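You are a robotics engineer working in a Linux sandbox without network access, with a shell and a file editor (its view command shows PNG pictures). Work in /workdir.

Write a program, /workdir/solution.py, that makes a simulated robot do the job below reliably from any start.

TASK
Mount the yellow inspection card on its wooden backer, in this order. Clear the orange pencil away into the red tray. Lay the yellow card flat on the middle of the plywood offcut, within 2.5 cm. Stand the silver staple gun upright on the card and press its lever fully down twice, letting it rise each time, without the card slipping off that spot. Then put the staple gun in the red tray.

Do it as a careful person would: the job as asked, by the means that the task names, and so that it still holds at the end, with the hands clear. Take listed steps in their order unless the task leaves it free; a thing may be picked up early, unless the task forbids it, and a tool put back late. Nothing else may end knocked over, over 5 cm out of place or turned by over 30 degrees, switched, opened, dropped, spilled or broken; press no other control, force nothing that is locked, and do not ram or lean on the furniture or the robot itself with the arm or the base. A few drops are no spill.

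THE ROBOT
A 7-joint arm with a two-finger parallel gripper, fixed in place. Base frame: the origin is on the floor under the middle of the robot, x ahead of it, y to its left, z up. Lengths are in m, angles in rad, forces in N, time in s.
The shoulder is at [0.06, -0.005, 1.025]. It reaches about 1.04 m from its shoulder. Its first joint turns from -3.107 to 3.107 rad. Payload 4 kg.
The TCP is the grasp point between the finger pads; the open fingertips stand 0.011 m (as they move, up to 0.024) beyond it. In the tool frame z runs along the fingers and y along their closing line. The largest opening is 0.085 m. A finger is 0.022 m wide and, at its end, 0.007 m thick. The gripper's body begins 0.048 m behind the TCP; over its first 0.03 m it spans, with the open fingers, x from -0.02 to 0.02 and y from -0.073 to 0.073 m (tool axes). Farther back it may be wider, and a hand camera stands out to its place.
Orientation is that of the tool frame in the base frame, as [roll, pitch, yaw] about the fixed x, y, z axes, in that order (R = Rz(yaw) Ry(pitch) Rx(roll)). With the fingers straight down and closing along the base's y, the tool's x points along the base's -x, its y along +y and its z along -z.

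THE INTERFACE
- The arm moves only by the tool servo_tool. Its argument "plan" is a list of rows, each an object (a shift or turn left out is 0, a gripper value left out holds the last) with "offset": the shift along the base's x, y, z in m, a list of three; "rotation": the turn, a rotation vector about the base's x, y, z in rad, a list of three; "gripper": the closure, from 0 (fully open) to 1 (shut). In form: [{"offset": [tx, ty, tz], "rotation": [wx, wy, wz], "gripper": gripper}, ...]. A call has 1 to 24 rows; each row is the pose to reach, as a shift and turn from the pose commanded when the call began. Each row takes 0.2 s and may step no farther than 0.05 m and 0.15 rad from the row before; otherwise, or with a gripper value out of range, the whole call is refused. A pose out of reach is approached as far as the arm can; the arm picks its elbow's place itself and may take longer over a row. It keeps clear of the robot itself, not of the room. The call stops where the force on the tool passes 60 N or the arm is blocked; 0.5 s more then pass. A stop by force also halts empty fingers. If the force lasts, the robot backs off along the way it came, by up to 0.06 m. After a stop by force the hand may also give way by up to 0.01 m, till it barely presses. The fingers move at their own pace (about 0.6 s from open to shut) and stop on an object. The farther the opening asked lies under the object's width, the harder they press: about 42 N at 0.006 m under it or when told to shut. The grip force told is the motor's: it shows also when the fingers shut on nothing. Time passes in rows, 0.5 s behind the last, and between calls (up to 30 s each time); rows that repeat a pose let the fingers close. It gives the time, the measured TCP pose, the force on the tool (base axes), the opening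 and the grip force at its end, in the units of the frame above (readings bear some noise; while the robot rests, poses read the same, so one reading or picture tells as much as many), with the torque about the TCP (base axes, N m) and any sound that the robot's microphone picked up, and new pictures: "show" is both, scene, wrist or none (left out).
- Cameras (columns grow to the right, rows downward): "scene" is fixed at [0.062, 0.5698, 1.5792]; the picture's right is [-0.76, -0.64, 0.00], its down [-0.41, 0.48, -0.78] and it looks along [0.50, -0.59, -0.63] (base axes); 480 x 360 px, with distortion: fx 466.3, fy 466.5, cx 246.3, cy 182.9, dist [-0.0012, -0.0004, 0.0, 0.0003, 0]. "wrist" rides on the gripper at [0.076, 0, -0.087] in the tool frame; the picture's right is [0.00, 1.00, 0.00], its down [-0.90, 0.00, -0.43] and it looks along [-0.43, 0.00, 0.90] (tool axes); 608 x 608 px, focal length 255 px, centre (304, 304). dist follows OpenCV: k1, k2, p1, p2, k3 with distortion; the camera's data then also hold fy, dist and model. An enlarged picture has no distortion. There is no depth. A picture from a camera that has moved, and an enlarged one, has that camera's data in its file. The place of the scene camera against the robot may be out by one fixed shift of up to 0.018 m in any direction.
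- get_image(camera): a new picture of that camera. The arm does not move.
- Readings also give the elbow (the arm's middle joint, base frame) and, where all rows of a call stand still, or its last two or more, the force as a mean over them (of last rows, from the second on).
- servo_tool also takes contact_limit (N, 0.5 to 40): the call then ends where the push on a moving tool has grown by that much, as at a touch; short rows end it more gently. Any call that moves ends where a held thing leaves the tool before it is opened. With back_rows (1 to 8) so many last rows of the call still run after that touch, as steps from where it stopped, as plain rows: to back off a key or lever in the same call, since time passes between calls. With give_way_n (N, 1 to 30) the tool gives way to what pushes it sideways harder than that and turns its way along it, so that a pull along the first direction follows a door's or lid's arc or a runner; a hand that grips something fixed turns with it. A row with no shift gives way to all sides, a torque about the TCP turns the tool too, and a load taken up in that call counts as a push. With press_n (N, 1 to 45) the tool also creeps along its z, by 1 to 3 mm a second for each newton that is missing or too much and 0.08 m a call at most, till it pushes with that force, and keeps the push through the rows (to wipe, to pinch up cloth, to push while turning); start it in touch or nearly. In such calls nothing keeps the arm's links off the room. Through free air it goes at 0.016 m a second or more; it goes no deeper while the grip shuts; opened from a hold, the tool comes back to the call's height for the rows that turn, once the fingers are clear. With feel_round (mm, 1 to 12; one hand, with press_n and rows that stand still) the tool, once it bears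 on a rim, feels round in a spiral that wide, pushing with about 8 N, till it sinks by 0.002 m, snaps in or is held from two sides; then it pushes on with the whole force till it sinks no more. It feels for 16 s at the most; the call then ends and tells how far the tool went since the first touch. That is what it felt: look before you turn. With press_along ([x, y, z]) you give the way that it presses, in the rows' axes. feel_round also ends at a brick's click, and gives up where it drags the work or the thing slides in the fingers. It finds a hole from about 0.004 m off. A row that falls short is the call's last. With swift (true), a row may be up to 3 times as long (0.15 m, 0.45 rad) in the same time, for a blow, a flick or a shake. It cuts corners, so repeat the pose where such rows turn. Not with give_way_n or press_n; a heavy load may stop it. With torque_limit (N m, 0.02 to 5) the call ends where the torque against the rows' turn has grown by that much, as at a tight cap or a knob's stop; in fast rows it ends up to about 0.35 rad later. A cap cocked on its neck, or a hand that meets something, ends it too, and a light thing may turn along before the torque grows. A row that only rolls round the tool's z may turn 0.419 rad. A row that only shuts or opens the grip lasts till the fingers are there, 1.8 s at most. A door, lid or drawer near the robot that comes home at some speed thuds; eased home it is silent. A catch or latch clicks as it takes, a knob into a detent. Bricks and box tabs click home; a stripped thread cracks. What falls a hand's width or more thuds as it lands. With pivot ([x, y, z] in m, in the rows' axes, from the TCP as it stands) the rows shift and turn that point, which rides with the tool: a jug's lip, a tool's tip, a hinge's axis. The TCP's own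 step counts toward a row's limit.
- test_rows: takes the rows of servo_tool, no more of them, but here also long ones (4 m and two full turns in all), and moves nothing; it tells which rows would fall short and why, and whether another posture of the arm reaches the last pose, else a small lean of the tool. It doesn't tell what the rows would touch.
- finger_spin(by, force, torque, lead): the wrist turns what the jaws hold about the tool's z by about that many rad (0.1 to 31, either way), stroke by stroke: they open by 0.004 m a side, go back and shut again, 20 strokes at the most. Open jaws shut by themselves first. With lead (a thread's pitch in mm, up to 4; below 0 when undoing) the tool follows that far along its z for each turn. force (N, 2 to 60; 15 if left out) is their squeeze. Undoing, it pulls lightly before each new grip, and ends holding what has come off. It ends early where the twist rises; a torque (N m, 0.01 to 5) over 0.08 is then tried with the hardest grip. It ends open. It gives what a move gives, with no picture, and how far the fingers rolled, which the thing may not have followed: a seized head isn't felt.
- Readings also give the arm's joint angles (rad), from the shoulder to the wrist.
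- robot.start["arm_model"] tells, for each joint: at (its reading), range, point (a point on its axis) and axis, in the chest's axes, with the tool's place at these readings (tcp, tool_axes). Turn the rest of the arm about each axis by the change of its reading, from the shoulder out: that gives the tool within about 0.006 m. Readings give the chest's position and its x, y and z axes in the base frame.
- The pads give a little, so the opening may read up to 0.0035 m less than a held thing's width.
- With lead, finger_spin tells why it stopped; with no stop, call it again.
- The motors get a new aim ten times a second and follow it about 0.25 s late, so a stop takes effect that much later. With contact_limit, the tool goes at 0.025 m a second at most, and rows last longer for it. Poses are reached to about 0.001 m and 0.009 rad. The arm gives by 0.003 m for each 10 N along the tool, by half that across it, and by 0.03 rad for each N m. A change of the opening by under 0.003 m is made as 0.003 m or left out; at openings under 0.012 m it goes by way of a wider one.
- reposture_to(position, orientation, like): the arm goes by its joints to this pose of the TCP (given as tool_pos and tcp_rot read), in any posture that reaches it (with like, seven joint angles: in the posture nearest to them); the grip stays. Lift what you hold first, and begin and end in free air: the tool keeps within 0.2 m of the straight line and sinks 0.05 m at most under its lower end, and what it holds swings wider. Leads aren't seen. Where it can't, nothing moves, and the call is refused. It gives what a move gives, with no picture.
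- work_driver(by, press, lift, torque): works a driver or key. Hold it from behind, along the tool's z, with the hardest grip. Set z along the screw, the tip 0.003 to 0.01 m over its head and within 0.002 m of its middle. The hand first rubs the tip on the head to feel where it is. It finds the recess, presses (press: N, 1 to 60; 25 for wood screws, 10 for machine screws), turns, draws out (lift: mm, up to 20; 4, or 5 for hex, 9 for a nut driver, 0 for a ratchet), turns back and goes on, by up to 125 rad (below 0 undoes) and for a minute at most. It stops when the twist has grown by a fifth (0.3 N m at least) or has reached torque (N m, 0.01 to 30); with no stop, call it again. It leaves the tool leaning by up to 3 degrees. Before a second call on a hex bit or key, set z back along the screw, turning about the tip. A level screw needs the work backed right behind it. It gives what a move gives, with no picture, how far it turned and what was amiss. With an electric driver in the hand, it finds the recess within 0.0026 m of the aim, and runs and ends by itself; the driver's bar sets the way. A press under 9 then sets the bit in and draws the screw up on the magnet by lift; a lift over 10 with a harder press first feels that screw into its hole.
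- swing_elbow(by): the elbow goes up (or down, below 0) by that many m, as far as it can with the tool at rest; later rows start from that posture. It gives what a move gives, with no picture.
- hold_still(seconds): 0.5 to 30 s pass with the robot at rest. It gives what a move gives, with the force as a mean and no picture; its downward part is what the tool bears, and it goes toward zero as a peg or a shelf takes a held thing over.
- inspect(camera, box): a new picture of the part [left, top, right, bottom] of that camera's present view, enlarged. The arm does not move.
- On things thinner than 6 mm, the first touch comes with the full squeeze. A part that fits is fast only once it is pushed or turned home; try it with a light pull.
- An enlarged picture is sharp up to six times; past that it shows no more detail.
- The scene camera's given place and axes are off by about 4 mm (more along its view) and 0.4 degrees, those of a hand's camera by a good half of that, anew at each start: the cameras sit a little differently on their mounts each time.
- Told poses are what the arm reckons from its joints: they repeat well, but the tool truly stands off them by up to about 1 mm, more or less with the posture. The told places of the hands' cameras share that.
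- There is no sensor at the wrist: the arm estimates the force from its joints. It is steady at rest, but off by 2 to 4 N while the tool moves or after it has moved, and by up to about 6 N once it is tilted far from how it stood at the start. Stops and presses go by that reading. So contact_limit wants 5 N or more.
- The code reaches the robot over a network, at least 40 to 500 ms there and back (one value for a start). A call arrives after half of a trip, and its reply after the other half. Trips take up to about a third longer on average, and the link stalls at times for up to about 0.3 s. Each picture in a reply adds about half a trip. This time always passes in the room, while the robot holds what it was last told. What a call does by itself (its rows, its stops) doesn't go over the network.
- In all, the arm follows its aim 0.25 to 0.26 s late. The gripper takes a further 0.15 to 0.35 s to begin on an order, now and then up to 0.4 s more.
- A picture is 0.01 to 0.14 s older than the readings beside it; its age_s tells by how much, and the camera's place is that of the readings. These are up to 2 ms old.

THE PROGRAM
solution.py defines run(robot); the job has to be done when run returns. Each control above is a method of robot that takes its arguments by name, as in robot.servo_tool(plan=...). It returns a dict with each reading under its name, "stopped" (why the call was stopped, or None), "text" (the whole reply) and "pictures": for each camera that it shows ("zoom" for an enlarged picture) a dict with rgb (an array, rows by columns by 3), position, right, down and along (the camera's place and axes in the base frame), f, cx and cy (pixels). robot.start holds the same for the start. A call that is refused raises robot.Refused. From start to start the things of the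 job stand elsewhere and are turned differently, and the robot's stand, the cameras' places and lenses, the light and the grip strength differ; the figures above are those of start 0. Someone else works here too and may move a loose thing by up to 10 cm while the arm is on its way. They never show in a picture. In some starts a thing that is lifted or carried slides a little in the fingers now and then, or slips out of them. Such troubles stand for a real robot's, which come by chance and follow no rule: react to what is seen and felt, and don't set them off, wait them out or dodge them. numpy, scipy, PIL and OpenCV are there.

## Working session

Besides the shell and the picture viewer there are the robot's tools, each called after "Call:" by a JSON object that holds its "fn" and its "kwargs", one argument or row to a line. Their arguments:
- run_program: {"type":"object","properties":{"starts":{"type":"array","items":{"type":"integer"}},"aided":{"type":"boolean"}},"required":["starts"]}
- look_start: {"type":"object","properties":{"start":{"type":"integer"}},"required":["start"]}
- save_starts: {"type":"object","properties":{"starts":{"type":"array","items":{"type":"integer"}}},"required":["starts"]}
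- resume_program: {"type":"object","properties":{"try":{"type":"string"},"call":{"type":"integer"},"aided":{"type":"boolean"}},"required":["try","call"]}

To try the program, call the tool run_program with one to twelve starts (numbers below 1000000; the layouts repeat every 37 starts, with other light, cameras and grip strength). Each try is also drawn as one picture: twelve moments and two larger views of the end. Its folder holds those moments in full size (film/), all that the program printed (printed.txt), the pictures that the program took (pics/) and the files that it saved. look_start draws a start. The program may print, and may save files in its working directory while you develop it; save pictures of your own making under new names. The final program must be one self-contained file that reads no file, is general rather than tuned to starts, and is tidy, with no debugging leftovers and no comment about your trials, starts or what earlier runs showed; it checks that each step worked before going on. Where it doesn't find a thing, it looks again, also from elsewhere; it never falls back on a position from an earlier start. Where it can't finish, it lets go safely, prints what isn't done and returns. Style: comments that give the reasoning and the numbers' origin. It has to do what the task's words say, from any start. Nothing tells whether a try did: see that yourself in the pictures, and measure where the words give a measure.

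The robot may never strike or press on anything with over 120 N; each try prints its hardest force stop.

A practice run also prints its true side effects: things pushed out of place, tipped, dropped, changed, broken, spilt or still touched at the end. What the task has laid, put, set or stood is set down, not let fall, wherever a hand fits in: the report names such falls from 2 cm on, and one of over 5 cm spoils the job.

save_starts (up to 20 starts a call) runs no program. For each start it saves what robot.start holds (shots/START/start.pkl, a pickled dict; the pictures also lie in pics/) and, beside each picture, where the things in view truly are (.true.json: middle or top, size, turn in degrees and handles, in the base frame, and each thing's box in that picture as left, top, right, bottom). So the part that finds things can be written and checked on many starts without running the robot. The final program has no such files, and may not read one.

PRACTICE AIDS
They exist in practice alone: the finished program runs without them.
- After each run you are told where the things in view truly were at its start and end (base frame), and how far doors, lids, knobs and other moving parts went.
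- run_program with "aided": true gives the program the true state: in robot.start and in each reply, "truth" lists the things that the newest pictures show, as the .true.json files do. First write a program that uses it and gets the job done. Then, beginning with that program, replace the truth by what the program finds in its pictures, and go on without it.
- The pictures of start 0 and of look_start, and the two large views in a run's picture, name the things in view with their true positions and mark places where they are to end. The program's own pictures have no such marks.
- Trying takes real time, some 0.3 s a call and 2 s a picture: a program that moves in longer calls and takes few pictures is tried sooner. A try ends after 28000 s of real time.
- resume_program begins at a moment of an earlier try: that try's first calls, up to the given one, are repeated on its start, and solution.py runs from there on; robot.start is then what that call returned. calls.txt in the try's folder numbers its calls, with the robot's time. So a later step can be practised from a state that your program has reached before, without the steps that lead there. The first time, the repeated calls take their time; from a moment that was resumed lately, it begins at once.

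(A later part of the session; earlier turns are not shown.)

View /workdir/view/a.png

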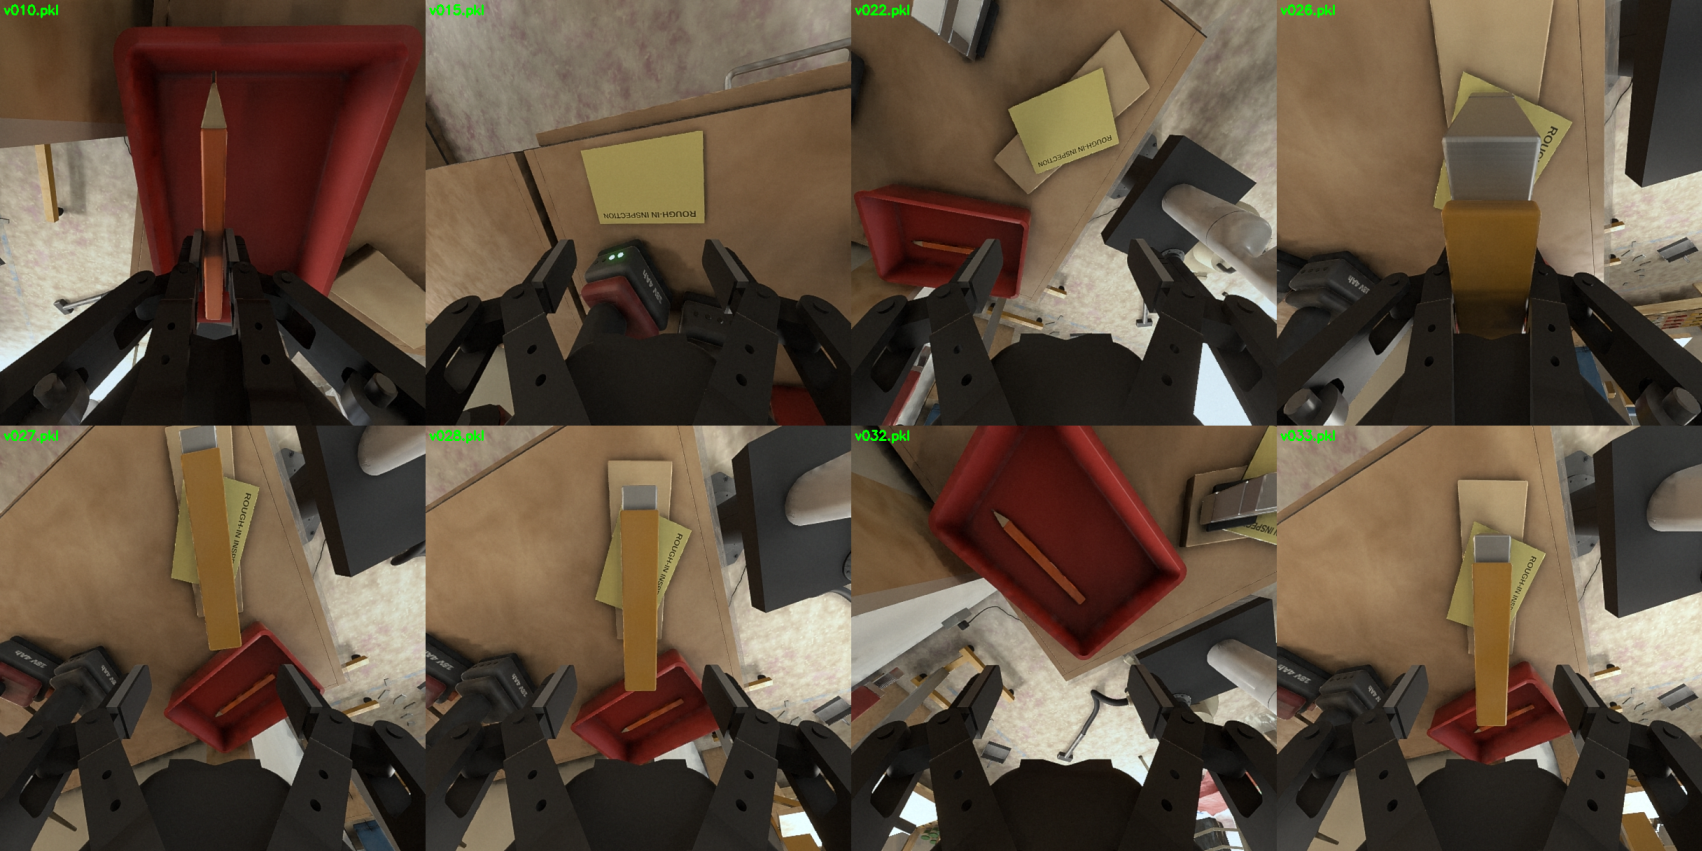

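```bash
cd /workdir && ls -la . src dev && cat dev/build.sh && cat src/a_head.py src/b_arm.py
```

```text
.:
total 104
drwxr-xr-x 10 agent agent  4096 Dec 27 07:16 .
drwxr-xr-x 22 root  root   4096 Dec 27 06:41 ..
drwxr-xr-x  2 agent agent  4096 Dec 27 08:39 __pycache__
drwxr-xr-x  2 agent agent  4096 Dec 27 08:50 dev
drwxr-xr-x  2 agent agent  4096 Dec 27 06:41 pics
drwxr-xr-x 14 agent agent  4096 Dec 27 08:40 runs
drwxr-xr-x 39 agent agent  4096 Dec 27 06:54 shots
-rw-r--r--  1 agent agent 58349 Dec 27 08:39 solution.py
drwxr-xr-x  2 agent agent  4096 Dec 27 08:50 src
drwxr-xr-x  3 agent agent  4096 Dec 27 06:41 start0
drwxr-xr-x  2 agent agent  4096 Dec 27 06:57 view

dev:
total 80
drwxr-xr-x  2 agent agent 4096 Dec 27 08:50 .
drwxr-xr-x 10 agent agent 4096 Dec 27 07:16 ..
-rw-r--r--  1 agent agent 4877 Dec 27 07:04 base.py
-rwxr-xr-x  1 agent agent  405 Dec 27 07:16 build.sh
-rw-r--r--  1 agent agent 1315 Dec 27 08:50 data.py
-rw-r--r--  1 agent agent 1061 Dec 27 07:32 exp_lay.py
-rw-r--r--  1 agent agent 2474 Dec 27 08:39 fake.py
-rw-r--r--  1 agent agent 1310 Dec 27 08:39 hooks.py
-rw-r--r--  1 agent agent 1308 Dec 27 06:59 kin.py
-rw-r--r--  1 agent agent  698 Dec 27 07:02 meas.py
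-rw-r--r--  1 agent agent  478 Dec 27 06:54 mont.py
-rw-r--r--  1 agent agent  595 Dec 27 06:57 show.py
-rw-r--r--  1 agent agent  653 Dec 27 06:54 summ.py
-rw-r--r--  1 agent agent  883 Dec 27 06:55 summ2.py
-rw-r--r--  1 agent agent  911 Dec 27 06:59 t1.py
-rw-r--r--  1 agent agent 1214 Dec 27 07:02 t2.py
-rw-r--r--  1 agent agent 1773 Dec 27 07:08 t3.py
-rw-r--r--  1 agent agent  989 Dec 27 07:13 t4.py
-rw-r--r--  1 agent agent 2811 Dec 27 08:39 truth_eyes.py

src:
total 68
drwxr-xr-x  2 agent agent  4096 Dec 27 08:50 .
drwxr-xr-x 10 agent agent  4096 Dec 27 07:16 ..
-rw-r--r--  1 agent agent  6076 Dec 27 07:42 a_head.py
-rw-r--r--  1 agent agent  6159 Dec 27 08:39 b_arm.py
-rw-r--r--  1 agent agent  9964 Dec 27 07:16 c_room.py
-rw-r--r--  1 agent agent 32028 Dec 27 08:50 e_job.py
#!/bin/bash
cd /workdir
case $1 in
truth) cat src/a_head.py src/b_arm.py src/c_room.py dev/truth_eyes.py src/e_job.py dev/hooks.py > solution.py;;
dev) cat src/a_head.py src/b_arm.py src/c_room.py src/d_eyes.py src/e_job.py dev/hooks_eyes.py dev/hooks.py > solution.py;;
final) cat src/a_head.py src/b_arm.py src/c_room.py src/d_eyes.py src/e_job.py > solution.py;;
esac
python3 -m py_compile solution.py
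"""Mount the yellow inspection card on its plywood backer.

The pencil goes into the tray. The card is wider than the jaws open, so it is slid
over the bench's edge, taken by its faces and laid on the plywood. The staple gun
is stood on it, fired twice and put in the tray.

Every place comes from the wrist camera (an outline of known size is fitted to the
pictures) and every height is confirmed by touch. Each step is a loop: look, act,
look again. That also covers things that were moved meanwhile or that slipped.
Units are m, rad and N; places are in the robot's base frame.
"""
from collections import namedtuple
from contextlib import suppress

import cv2
import numpy as np
from scipy import ndimage, optimize
from scipy.spatial.transform import Rotation

UP = np.array([0.0, 0.0, 1.0])

# Measured sizes of the things: length, width, height.
PENCIL = (0.180, 0.014, 0.008)
CARD = (0.140, 0.100, 0.003)
PLYWOOD = (0.243, 0.080, 0.018)
TRAY = (0.260, 0.180, 0.060)
TRAY_FLOOR = (0.236, 0.156, 0.004)
GUN = (0.180, 0.030, 0.100)

# The gun in its own axes (u towards the nose, h up from its sole).
LEVER_FRONT = (0.071, 0.111)      # (u, h) of the two ends of the raised lever's top
LEVER_REAR = (-0.082, 0.143)
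LEVER_PIVOT = (0.080, 0.106)
LEVER_SWING = np.radians(17)
GUN_BLOCKS = [                    # u from, u to, half width, h to
    (-0.090, 0.090, 0.015, 0.100),    # frame
    (-0.080, -0.020, 0.025, 0.008),   # rubber foot
    (0.020, 0.072, 0.015, 0.122),     # the sloping lever, as three steps
    (-0.030, 0.020, 0.015, 0.133),
    (-0.085, -0.030, 0.015, 0.144)]

OPEN = 0.085                      # the largest opening of the jaws


class GiveUp(Exception):
    """The job cannot be carried on; the message says why."""


# ------------------------------------------------------------------ geometry

def heading(angle):
    return np.array([np.cos(angle), np.sin(angle), 0.0])


def about(axis, angle):
    return Rotation.from_rotvec(np.asarray(axis, float) * angle).as_matrix()


def wrapped(angle, period=2 * np.pi):
    return (angle + period / 2) % period - period / 2


def flat_distance(a, b):
    return float(np.hypot(a[0] - b[0], a[1] - b[1]))


def grid(*axes):
    """All combinations of the given coordinates, one point per row."""
    return np.stack(np.meshgrid(*axes, indexing="ij"), -1).reshape(-1, len(axes))


class Place(namedtuple("Place", "x y z yaw")):
    """Where a thing rests: the middle of its underside and the way its length points."""

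    @property
    def point(self):
        return np.array(self[:3])

    def to_base(self, local):
        return np.asarray(local, float) @ about(UP, self.yaw).T + self.point

    def to_local(self, points):
        return (np.asarray(points, float) - self.point) @ about(UP, self.yaw)

    def shifted(self, along=0.0, across=0.0, up=0.0, turn=0.0):
        return Place(*self.to_base([along, across, up]), self.yaw + turn)


class Pose(namedtuple("Pose", "p R")):
    """The TCP's position and the tool's axes (the columns of R)."""

    def moved(self, shift):
        return Pose(self.p + shift, self.R)

    def raised(self, height):
        return self.moved(UP * height)

    def angle_to(self, other):
        return Rotation.from_matrix(other.R @ self.R.T).magnitude()


def downward(camera_side, lean=0.0):
    """Fingers down and the camera (tool x) towards the heading camera_side.

    A positive lean tips the wrist towards the camera's side.
    """
    return about(UP, camera_side) @ about([0, 1, 0], lean) @ np.diag([1.0, -1.0, -1.0])


def sideways(direction, roll):
    """Level fingers along a heading, one above the other.

    roll is +1 or -1: the camera is then on the left or on the right.
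    """
    return about(UP, direction) @ np.array([[0, 0, 1], [roll, 0, 0], [0, roll, 0]], float)


def between(a, b, step, turn):
    """Evenly spaced poses after a up to b, as arrays of positions and axes."""
    rotation = Rotation.from_matrix(b.R @ a.R.T).as_rotvec()
    count = max(1, np.linalg.norm(b.p - a.p) / step, np.linalg.norm(rotation) / turn)
    t = np.linspace(0, 1, int(np.ceil(count)) + 1)[1:, None]
    return a.p + t * (b.p - a.p), Rotation.from_rotvec(t * rotation).as_matrix() @ a.R


def fingertip(opening):
    """How far the fingertips stand beyond the TCP.

    They swing on 57.5 mm links, from 11 mm (open) to 24 mm (shut).
    """
    return np.sqrt(0.0575 ** 2 - (opening / 2 - 0.0057) ** 2) - 0.033


def lowest_tip(R, opening):
    """From the TCP to the middle of the fingertips' lowest edge, for a tool with the axes R."""
    half = np.array([0.011, opening / 2 + 0.007])
    return R @ [*(-half * np.clip(R[2, :2] * 20, -1, 1)), fingertip(opening)]


def hand_balls(opening, fingers=True):
    """Balls (x, y, z, radius in the tool's axes) that cover the hand and the wrist."""
    tip, pad = fingertip(opening), opening / 2
    balls = [(0, 0, -0.105, 0.040), (0, 0, -0.145, 0.045), (0, 0, -0.19, 0.045),
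             (0, 0, -0.23, 0.045), (0, 0, -0.27, 0.045), (0, 0, -0.309, 0.047),
             (0.086, 0, -0.102, 0.024),                     # the camera
             (-0.038, 0, -0.100, 0.021)]                    # the box opposite it
    for side in (-1, 1):
        balls.append((0.064, side * 0.028, -0.152, 0.026))  # the white module
        for x in (-0.007, 0.007):
            balls += [(x, side * (0.050 + 0.08 * opening), -0.070 - 0.2 * opening, 0.012),
                      (x, side * (0.035 + 0.33 * opening), -0.050 - 0.15 * opening, 0.011),
                      (x, side * (pad + 0.020), tip - 0.051, 0.011)]
            if fingers:
                balls += [(x, side * (pad + 0.0065), tip - 0.022, 0.007),
                          (x, side * (pad + 0.0035), tip - 0.004, 0.004)]
    return np.array(balls)


def outline(size, spacing=0.025):
    """Points round the underside of a block of this size, in its own axes."""
    xs, ys = (np.linspace(-s / 2, s / 2, int(np.ceil(s / spacing)) + 1) for s in size[:2])
    return np.vstack([grid(xs, ys[[0, -1]], [0.0]), grid(xs[[0, -1]], ys[1:-1], [0.0])])


# ------------------------------------------------------------------ the arm

class Arm:
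    """The robot's calls, its newest readings and its postures."""

    def __init__(self, robot):
        self.robot = robot
        self.read(robot.start)
        model = robot.start["arm_model"]
        joints = np.array(model["point"])
        self.shoulder = np.array(robot.start["chest position"]) + [*joints[0, :2], joints[1, 2]]
        self.upper_arm = np.linalg.norm(joints[3] - joints[1])
        self.forearm = np.linalg.norm(joints[5] - joints[3])
        self.hand = np.linalg.norm(np.array(model["tcp"]) - joints[5])
        # Plans stay 0.1 rad inside the joints' ranges, and 0.3 rad away from a
        # stretched elbow or wrist, where small tool moves need large joint moves.
        self.low, self.high = np.array(model["range"]).T + [[0.1], [-0.1]]
        self.low[[3, 5]] = 0.3

    def read(self, reply):
        self.pose = Pose(np.array(reply["tool_pos"]),
                         Rotation.from_euler("xyz", reply["tcp_rot"]).as_matrix())
        self.joints = np.array(reply["joint angles"])
        self.elbow = np.array(reply["elbow"])
        self.opening = reply["gripper_width"]
        self.force = np.array(reply["wrist_force"])
        self.stopped = reply["stopped"]
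        self.text = reply["text"]

    def bearing(self, point):
        return np.arctan2(*(point - self.shoulder)[1::-1])

    def postures(self, p, R):
        """Joint angles, elbows and wrists for tool poses, with the elbow straight up.

        The joints turn about z, y, -z, y, -z, y, -z of the stretched arm. Their
        offsets of about a centimetre are left out: this only serves for planning.
        """
        wrist = p - self.hand * R[:, :, 2]
        x, y, z = (wrist - self.shoulder).T
        a, b = self.upper_arm, self.forearm
        bend = (x * x + y * y + z * z - a * a - b * b) / (2 * a * b)
        q = np.zeros((len(p), 7))
        q[:, 0] = np.arctan2(y, x)
        q[:, 3] = np.arccos(np.clip(bend, -1, 1)) - np.maximum(bend - 1, 0)
        q[:, 1] = (np.arctan2(np.hypot(x, y), z)
                   - np.arctan2(b * np.sin(q[:, 3]), a + b * np.cos(q[:, 3])))
        upper = Rotation.from_euler("ZY", q[:, :2]).as_matrix()
        lower = Rotation.from_euler("ZY", np.c_[q[:, 0], q[:, 1] + q[:, 3]]).as_matrix()
        rest = lower.transpose(0, 2, 1) @ R * [-1, -1, 1]
        q[:, 4] = -np.arctan2(rest[:, 1, 2], rest[:, 0, 2])
        q[:, 5] = np.arccos(np.clip(rest[:, 2, 2], -1, 1))
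        q[:, 6] = -np.arctan2(rest[:, 2, 1], -rest[:, 2, 0])
        return q, self.shoulder + a * upper[:, :, 2], wrist

    def posture(self, pose):
        return self.postures(pose.p[None], pose.R[None])[0][0]

    def reaching(self, pose):
        """The pose with its wrist leant back towards the robot as far as the reach requires."""
        axis = heading(self.bearing(pose.p) - np.pi / 2)
        stretch = abs(self.upper_arm + self.forearm * np.exp(1j * (self.low[3] + 0.1)))
        for lean in np.arange(0, 0.6, 0.02):
            R = about(axis, lean) @ pose.R
            if np.linalg.norm(pose.p - self.hand * R[:, 2] - self.shoulder) < stretch:
                break
        return Pose(pose.p, R)

    def reposture(self, pose):
        """Go to a pose by the joints, into the posture that the plans assume."""
        try:
            self.read(self.robot.reposture_to(
                position=pose.p.tolist(),
                orientation=Rotation.from_matrix(pose.R).as_euler("xyz").tolist(),
                like=self.posture(pose).tolist()))
        except self.robot.Refused:
            return False
        return not self.stopped

    def raise_elbow(self):
        """The servo lets the elbow drift sideways; the plans have it straight up."""
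        wanted = self.postures(self.pose.p[None], self.pose.R[None])[1][0]
        if np.linalg.norm(wanted - self.elbow) > 0.06:
            with suppress(self.robot.Refused):
                self.read(self.robot.swing_elbow(by=float(max(wanted[2] - self.elbow[2], 0) + 0.01)))

    def servo(self, shifts, rotations=None, opening=None, **options):
        """One servo_tool call; the rows count from the present commanded pose."""
        plan = [{"offset": [float(v) for v in shift]} for shift in shifts]
        for i, row in enumerate(plan):
            if rotations is not None:
                row["rotation"] = [float(v) for v in rotations[i]]
            if opening is not None:
                row["gripper"] = float(np.clip(1 - opening / OPEN, 0, 1))
        self.read(self.robot.servo_tool(plan=plan, **options))
        return not self.stopped

    def follow(self, poses, step=0.025, **options):
        """Go through these poses in straight legs, 12 rows a call. False if stopped."""
        legs = [between(a, b, step, 0.14) for a, b in zip([self.pose] + poses, poses)]
        p, R = (np.concatenate(part) for part in zip(*legs))
        for first in range(0, len(p), 12):
            start, rows = self.pose, slice(first, first + 12)
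            if not self.servo(p[rows] - start.p,
                              Rotation.from_matrix(R[rows] @ start.R.T).as_rotvec(), **options):
                return False
            aim = Pose(p[rows][-1], R[rows][-1])
            if np.linalg.norm(self.pose.p - aim.p) > 0.008 or self.pose.angle_to(aim) > 0.05:
                # The servo chose an elbow that ran a joint into its end.
                if "contact_limit" in options or not self.reposture(aim):
                    return False
            elif step > 0.02:
                self.raise_elbow()
        return True

    def feel(self, goal, step=0.002):
        """Creep towards a pose. True if something was touched on the way.

        6 N is just above the force reading's error, and 2 mm a row keeps the push
        that builds up during the arm's 0.25 s lag under about 10 N more.
        """
        self.follow([goal], step, contact_limit=6)
        return bool(self.stopped)

    def grip(self, opening):
        """Set the opening and wait a second, till the fingers have got there."""
        self.servo(np.zeros((5, 3)), opening=opening)
```

```bash
cd /workdir && cat src/c_room.py dev/truth_eyes.py dev/hooks.py dev/data.py
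```

```text
# ------------------------------------------------------------------ keeping clear

class Room:
    """What is known of the workplace, and how near points come to it."""

    def __init__(self):
        self.top = None       # the height of the bench top
        self.edge = None      # a Place on its front edge, heading out over the floor
        self.end = None       # the free end of that edge, as a coordinate across it
        self.things = {}      # name: Place
        self.clutter = None   # (corner, cell size, distances) for everything else

    def inside_edge(self, points):
        """How far points lie behind the bench's front edge."""
        return -self.edge.to_local(points)[..., 0]

    def blocks(self, skip):
        """Obstacles as (Place, lower corner, upper corner) in the Place's axes."""
        blocks = []
        if self.edge is not None:
            def furniture(out_from, out_to, from_end, up_from, up_to):
                span = sorted([self.end - np.sign(self.end) * from_end, -np.sign(self.end) * 2.0])
                blocks.append((self.edge._replace(z=self.top), (out_from, span[0], up_from),
                               (out_to, span[1], up_to)))
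            # The bench's measured build, counted from its front edge, free end and top.
            if "bench" not in skip:
                furniture(-0.60, 0.000, 0.00, -0.9, 0.000)
            furniture(-0.10, 0.022, 0.00, -0.9, -0.033)   # drawer fronts
            furniture(-0.10, 0.058, 0.00, -0.9, -0.090)   # their handles
            furniture(-0.90, -0.575, 0.23, -0.9, 1.500)   # the wall behind it
            furniture(-0.60, -0.200, 0.39, 0.515, 1.500)  # the cupboard on that wall
        elif self.top is not None:
            blocks.append((Place(0, 0, self.top, 0), (0.2, -2, -0.9), (2, 2, 0)))
        for name, place in self.things.items():
            if name in skip:
                continue
            if name == "gun":
                blocks += [(place, (u0, -half, 0), (u1, half, h)) for u0, u1, half, h in GUN_BLOCKS]
            elif name == "tray" and "tray's inside" in skip:
                (a, b, h), (c, d, _) = np.multiply([TRAY, TRAY_FLOOR], [0.5, 0.5, 1])
                blocks += [(place, (-a, -b, 0), (-c, b, h)), (place, (c, -b, 0), (a, b, h)),
                           (place, (-a, -b, 0), (a, -d, h)), (place, (-a, d, 0), (a, b, h))]
            else:
                a, b, h = {"pencil": PENCIL, "card": CARD, "plywood": PLYWOOD, "tray": TRAY}[name]
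                blocks.append((place, (-a / 2, -b / 2, 0), (a / 2, b / 2, h)))
        return blocks

    def gauge(self, skip=()):
        """A function that gives the distance from points to the nearest obstacle."""
        blocks = self.blocks(skip)
        middles = np.array([at.to_base(np.add(low, high) / 2) for at, low, high in blocks])
        halves = np.array([np.subtract(high, low) / 2 for _, low, high in blocks])
        cos, sin = np.array([heading(at.yaw)[:2] for at, _, _ in blocks]).T

        def distance(points):
            x, y, z = (points[..., i, None] - middles[:, i] for i in range(3))
            a = np.abs(x * cos + y * sin) - halves[:, 0]
            b = np.abs(y * cos - x * sin) - halves[:, 1]
            c = np.abs(z) - halves[:, 2]
            outside = np.sqrt(np.maximum(a, 0) ** 2 + np.maximum(b, 0) ** 2 + np.maximum(c, 0) ** 2)
            nearest = (outside + np.minimum(np.maximum(np.maximum(a, b), c), 0)).min(-1)
            if self.clutter is not None:
                corner, cell, field = self.clutter
                cells = np.moveaxis((points - corner) / cell, -1, 0)
                nearest = np.minimum(nearest, ndimage.map_coordinates(field, cells, order=1, cval=1))
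            return nearest
        return distance


Rating = namedtuple("Rating", "cost gap")


class Planner:
    """Rates tool paths for clearance and reach, and searches for good ones."""

    COMFORT = 0.025   # a gap that swallows the errors of sight, arm and corner cutting

    def __init__(self, arm, room):
        self.arm, self.room = arm, room
        self.random = np.random.default_rng(0)

    def rate_samples(self, p, R, balls, gauge):
        """The Rating of closely spaced poses; a path out of reach has a gap of -1."""
        arm = self.arm
        q, elbow, wrist = arm.postures(p, R)
        hand = p[:, None] + balls[:, :3] @ R.transpose(0, 2, 1)
        links = elbow[:, None] + np.linspace(0, 0.8, 5)[:, None] * (wrist - elbow)[:, None]
        gaps = np.hstack([gauge(hand) - balls[:, 3], gauge(links) - 0.05]).min(1)
        # The robot's own column: 0.12 m round the shoulder's axis stays free.
        column = np.hypot(*np.moveaxis(hand[..., :2] - arm.shoulder[:2], -1, 0)) - balls[:, 3]
        gaps = np.minimum(gaps, column.min(1) - 0.12)
        q[:, 4:] = np.unwrap(q[:, 4:], axis=0)
        beyond = np.maximum(arm.low - q, q - arm.high).max()
        tight = np.maximum(1 - gaps / self.COMFORT, 0) ** 2
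        cost = 2 * tight.max() + tight.mean() + 5 * max(beyond + 0.1, 0)
        return Rating(cost + 10, -1.0) if beyond > 0 else Rating(cost, gaps.min())

    def rate(self, poses, balls, gauge):
        """The Rating of the straight moves through these poses."""
        legs = [(poses[0].p[None], poses[0].R[None])]
        legs += [between(a, b, 0.015, 0.15) for a, b in zip(poses, poses[1:])]
        return self.rate_samples(*(np.concatenate(part) for part in zip(*legs)), balls, gauge)

    def effort(self, pose):
        """A small cost for the joint travel to a pose, to choose among equals."""
        return 0.05 * np.abs(self.arm.posture(pose) - self.arm.joints).max()

    def route(self, goal, opening, load=None, skip=()):
        """The best path found from here to goal: (Rating, poses after the start).

        The path has three free corners, each a position and the share of the turn
        done by then. They start from a few plain shapes and are then shaken at
        random, keeping what helps. load is the points of a held thing in the
        tool's axes: it is kept low and over the bench, in case it slips out.
        """
        start, room = self.arm.pose, self.room
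        gauge = room.gauge(skip)
        balls = hand_balls(opening)
        if load is not None:
            balls = np.vstack([balls, np.c_[load, np.zeros(len(load))]])
        turned = self.turning(start, goal, keep_level=load is not None)

        def samples(corners):
            knots = np.vstack([[*start.p, 0], corners, [*goal.p, 1]])
            steps = np.diff(knots, axis=0)
            lengths = np.linalg.norm(steps[:, :3], axis=1)
            counts = np.maximum(lengths / 0.02, np.abs(steps[:, 3]) * turned.angle / 0.135)
            marks = np.concatenate([[0]] + [i + np.linspace(0, 1, int(n) + 2)[1:]
                                            for i, n in enumerate(counts)])
            path = np.column_stack([np.interp(marks, range(len(knots)), k) for k in knots.T])
            return path[:, :3], turned(path[:, 3]), lengths.sum() + 0.1 * np.abs(steps[:, 3]).sum()

        def rated(corners):
            p, R, length = samples(corners)
            cost, gap = self.rate_samples(p, R, balls, gauge)
            if load is not None:
                held = p[:, None] + load @ R.transpose(0, 2, 1)
                cost += 4 * (held[..., 2].min(1) - room.top).mean()
                cost += 10 * np.maximum(0.03 - room.inside_edge(held.mean(1)), 0).mean()
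            return Rating(cost + length, gap), corners

        shares = np.array([0.25, 0.5, 0.75])
        line = start.p + shares[:, None] * (goal.p - start.p)
        best = rated(np.c_[line, shares])
        if best[0].gap >= self.COMFORT and load is None:
            return best[0], self.poses(samples(best[1]), start)
        shapes = [best]
        ends = np.array([start.p, (start.p + goal.p) / 2, goal.p])
        for rise in (0.0, 0.03, 0.07, 0.12, 0.18):
            for inward in (0.0, 0.1, 0.25):     # the air near the robot is the emptiest
                corners = ends + inward * (self.arm.shoulder - ends) * [[0.3], [1], [0.3]]
                corners[:, 2] = ends[:, 2].max() + rise
                shapes.append(rated(np.c_[corners, [0, 0.5, 1]]))
        shapes.sort(key=lambda shape: shape[0].cost)
        for rating, corners in shapes[:4]:
            for spread in np.geomspace(0.08, 0.01, 120):
                shake = self.random.normal(size=(3, 4)) * [1, 1, 0.6, 4] * spread
                trial = corners + shake * (self.random.random((3, 1)) < 0.6)
                trial[:, 3] = np.clip(trial[:, 3], 0, 1)
                rating, corners = min((rating, corners), rated(trial), key=lambda r: r[0].cost)
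            best = min(best, (rating, corners), key=lambda r: r[0].cost)
            if best[0].gap > 0.6 * self.COMFORT:
                break
        return best[0], self.poses(samples(best[1]), start)

    def turning(self, start, goal, keep_level):
        """The tool's axes as a function of the share of the turn from start to goal.

        The last joint cannot pass its end, so the turn may have to go the long way
        round: about the vertical if something is held, else about the tool's z.
        """
        rotation = Rotation.from_matrix(goal.R @ start.R.T).as_rotvec()
        p, R = between(start, goal, 0.02, 0.1)
        wrist = np.unwrap(np.r_[self.arm.joints[6], self.arm.postures(p, R)[0][:, 6]])
        extra = 2 * np.pi * np.round(wrist[-1] / (2 * np.pi))
        if keep_level:
            rotation, extra = rotation - extra * UP, 0.0

        def turned(shares):
            t = np.asarray(shares)[:, None]
            return (Rotation.from_rotvec(t * rotation).as_matrix() @ start.R
                    @ Rotation.from_rotvec(t * extra * UP).as_matrix())
        turned.angle = np.linalg.norm(rotation + extra * start.R[:, 2])
        return turned

    @staticmethod
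    def poses(samples, start):
        return [Pose(p, R) for p, R in zip(*samples[:2])][1:]


CAMERA = np.array([0.076, 0.0, -0.087])
import pickle, time
NAMES={'pencil':'carpenter pencil','card':'inspection placard','plywood':'plywood offcut','tray':'punch list tray','gun':'staple gun'}
def log(*a):
    with open('log.txt','a') as f: print(*[np.round(x,4) if isinstance(x,(float,np.ndarray)) else x for x in a],file=f)
def true_place(t):
    c=t.get('centre',t.get('top')); z=t['foot_top_z'][0] if 'foot_top_z' in t else c[2]-0.004
    return Place(c[0],c[1],z,np.radians(t['yaw']))
class Eyes:
    def __init__(s,robot,room):
        s.robot,s.room,s.n,s.truth=robot,room,0,{}
        s.take(robot.start)
    def take(s,r):
        s.now={}
        for t in r['truth']:
            for k,v in NAMES.items():
                if t['name']==v: s.truth[k]=s.now[k]=t
    def snap(s,tag=''):
        import sys
        r=s.robot.get_image(camera='wrist'); s.take(r); s.n+=1
        f=sys._getframe(1); chain=[]
        while f and f.f_code.co_name!='run': chain.append(f.f_code.co_name); f=f.f_back
        pickle.dump(dict(pic=r['pictures']['wrist'],truth=dict(s.truth),now=list(s.now),chain=chain,tag=tag,opening=JOB.arm.opening,pose=tuple(JOB.arm.pose),held=JOB.held and JOB.held[0],all=r['truth']),open(f'v{s.n:03d}.pkl','wb'))
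        log('snap',s.n,'/'.join(chain[::-1][-3:]),tag,'w',JOB.arm.opening,{k:(s.now[k].get('centre'),s.now[k]['yaw'],s.now[k].get('tilt')) for k in (tag or ('card',)) if k in s.now})
    def forget(s): pass
    def felt(s,name,z): log('felt',name,z-s.room.things[name].z)
    def measure_edge(s): pass
    def look(s,*names):
        s.snap(names)
        for k,t in s.now.items(): s.room.things[k]=true_place(t)
        return all(n in s.now for n in names)
    def search(s):
        room=s.room
        for k,t in s.truth.items(): room.things[k]=true_place(t)
        if room.edge is None:
            p=room.things['plywood']; yaw=p.yaw+np.radians(112); yaw=round(yaw/(np.pi/2))*np.pi/2
            o=Place(*(p.point-about(UP,yaw)@[0.42,-0.019,0.88]),yaw)
            room.top=0.88; room.edge=Place(*o.to_base([0.7,-0.2,0.88]),yaw-np.pi/2); room.end=-0.40
            corner=np.array([0,-0.8,0.87]); g=grid(np.arange(130),np.arange(160),np.arange(40))*0.01+corner; occ=np.zeros(len(g),bool)
            for x,y,a in ((0.748,0.07,80),(0.852,-0.012,110)):
                l=Place(*o.to_base([x,y,0.88]),yaw+np.radians(a)).to_local(g)
                occ|=(abs(l[:,0]-0.012)<0.06)&(abs(l[:,1])<0.04)&(l[:,2]<0.085)
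                occ|=(abs(l[:,0]-0.007)<0.03)&(abs(l[:,1])<0.02)&(l[:,2]<0.2)
                occ|=(l[:,0]>-0.062)&(l[:,0]<0.09)&(np.hypot(l[:,1],l[:,2]-0.208)<0.035)
                occ|=(l[:,0]>0)&(l[:,0]<0.17)&(np.hypot(l[:,1],l[:,2]-0.208)<0.008)
            room.clutter=(corner,0.01,ndimage.distance_transform_edt(~occ.reshape(130,160,40))*0.01-0.004)

# ---- dev hooks
_init=Job.__init__
def _i(self,robot):
    global JOB; JOB=self; _init(self,robot)
Job.__init__=_i
_route=Planner.route
def _r(self,goal,*a,**k):
    t=time.process_time(); r=_route(self,goal,*a,**k); log('route',goal.p,'cost',float(r[0].cost),'gap',float(r[0].gap),'n',len(r[1]),'cpu',round(time.process_time()-t,1)); return r
Planner.route=_r
_read=Arm.read
def _rd(self,reply):
    _read(self,reply); self.clock=reply['clock']
    ex=[l for l in reply['text'].split('\n') if l.startswith(('heard','out of reach'))]
    if reply['stopped'] or ex: log('t',reply['clock'],self.pose.p,'F',self.force,'w',self.opening,(reply['stopped'] or '')[:70],ex)
Arm.read=_rd
_rep=Arm.reposture
def _rp(self,pose):
    q=self.joints; r=_rep(self,pose); log('reposture',r,np.round(q,2),'->',np.round(self.joints,2)); return r
Arm.reposture=_rp
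_re=Arm.raise_elbow
def _rel(self):
    w=self.postures(self.pose.p[None],self.pose.R[None])[1][0]; e=self.elbow; p=self.pose.p; t=self.clock; _re(self)
    if self.clock!=t: log('elbow off',float(np.linalg.norm(w-e)),'->',float(np.linalg.norm(w-self.elbow)),'tcp moved',float(np.linalg.norm(p-self.pose.p)),'dt',round(self.clock-t,1),np.round(self.joints,2))
Arm.raise_elbow=_rel
_print=print
def print(*a,**k):
    _print(*a,**k)
    if not k: log('PRINT',*a)
import sys,json,pickle,glob,time,numpy as np
exec(''.join(open(f).read() for f in ['src/a_head.py']))
NAMES={'pencil':'carpenter pencil','card':'inspection placard','plywood':'plywood offcut','tray':'punch list tray','gun':'staple gun'}
def true_place(t):
    c=t.get('centre',t.get('top')); z=t['foot_top_z'][0] if 'foot_top_z' in t else c[2]-0.004
    return Place(c[0],c[1],z,np.radians(t['yaw']))
def layout_truth(s):
    T={}
    for c in ['wrist','scene']:
        for t in json.load(open(f'shots/{s%37}/pics/000_{c}.true.json'))['things']: T[t['name']]=t
    return {k:true_place(T[v]) for k,v in NAMES.items()}
def bench_frame(s):
    p=layout_truth(s)['plywood']; yaw=round((p.yaw+np.radians(112))/(np.pi/2))*np.pi/2
    return Place(*(p.point-about(UP,yaw)@[0.42,-0.019,0.88]),yaw)
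def proj(pic,P):
    d=np.asarray(P)-pic['position']; z=d@pic['along']
    return np.c_[pic['cx']+pic['f']*(d@pic['right'])/z,pic['cy']+pic['f']*(d@pic['down'])/z]
def startpics():
    for s in range(37): yield s,pickle.load(open(f'shots/{s}/start.pkl','rb'))['pictures']['wrist'],layout_truth(s)
def runpics(pat='runs/0*_start*'):
    for r in sorted(glob.glob(pat)):
        for f in sorted(glob.glob(r+'/v0*.pkl')):
            d=pickle.load(open(f,'rb'))
            if 'chain' in d: yield int(r.split('start')[1]),f,d
```

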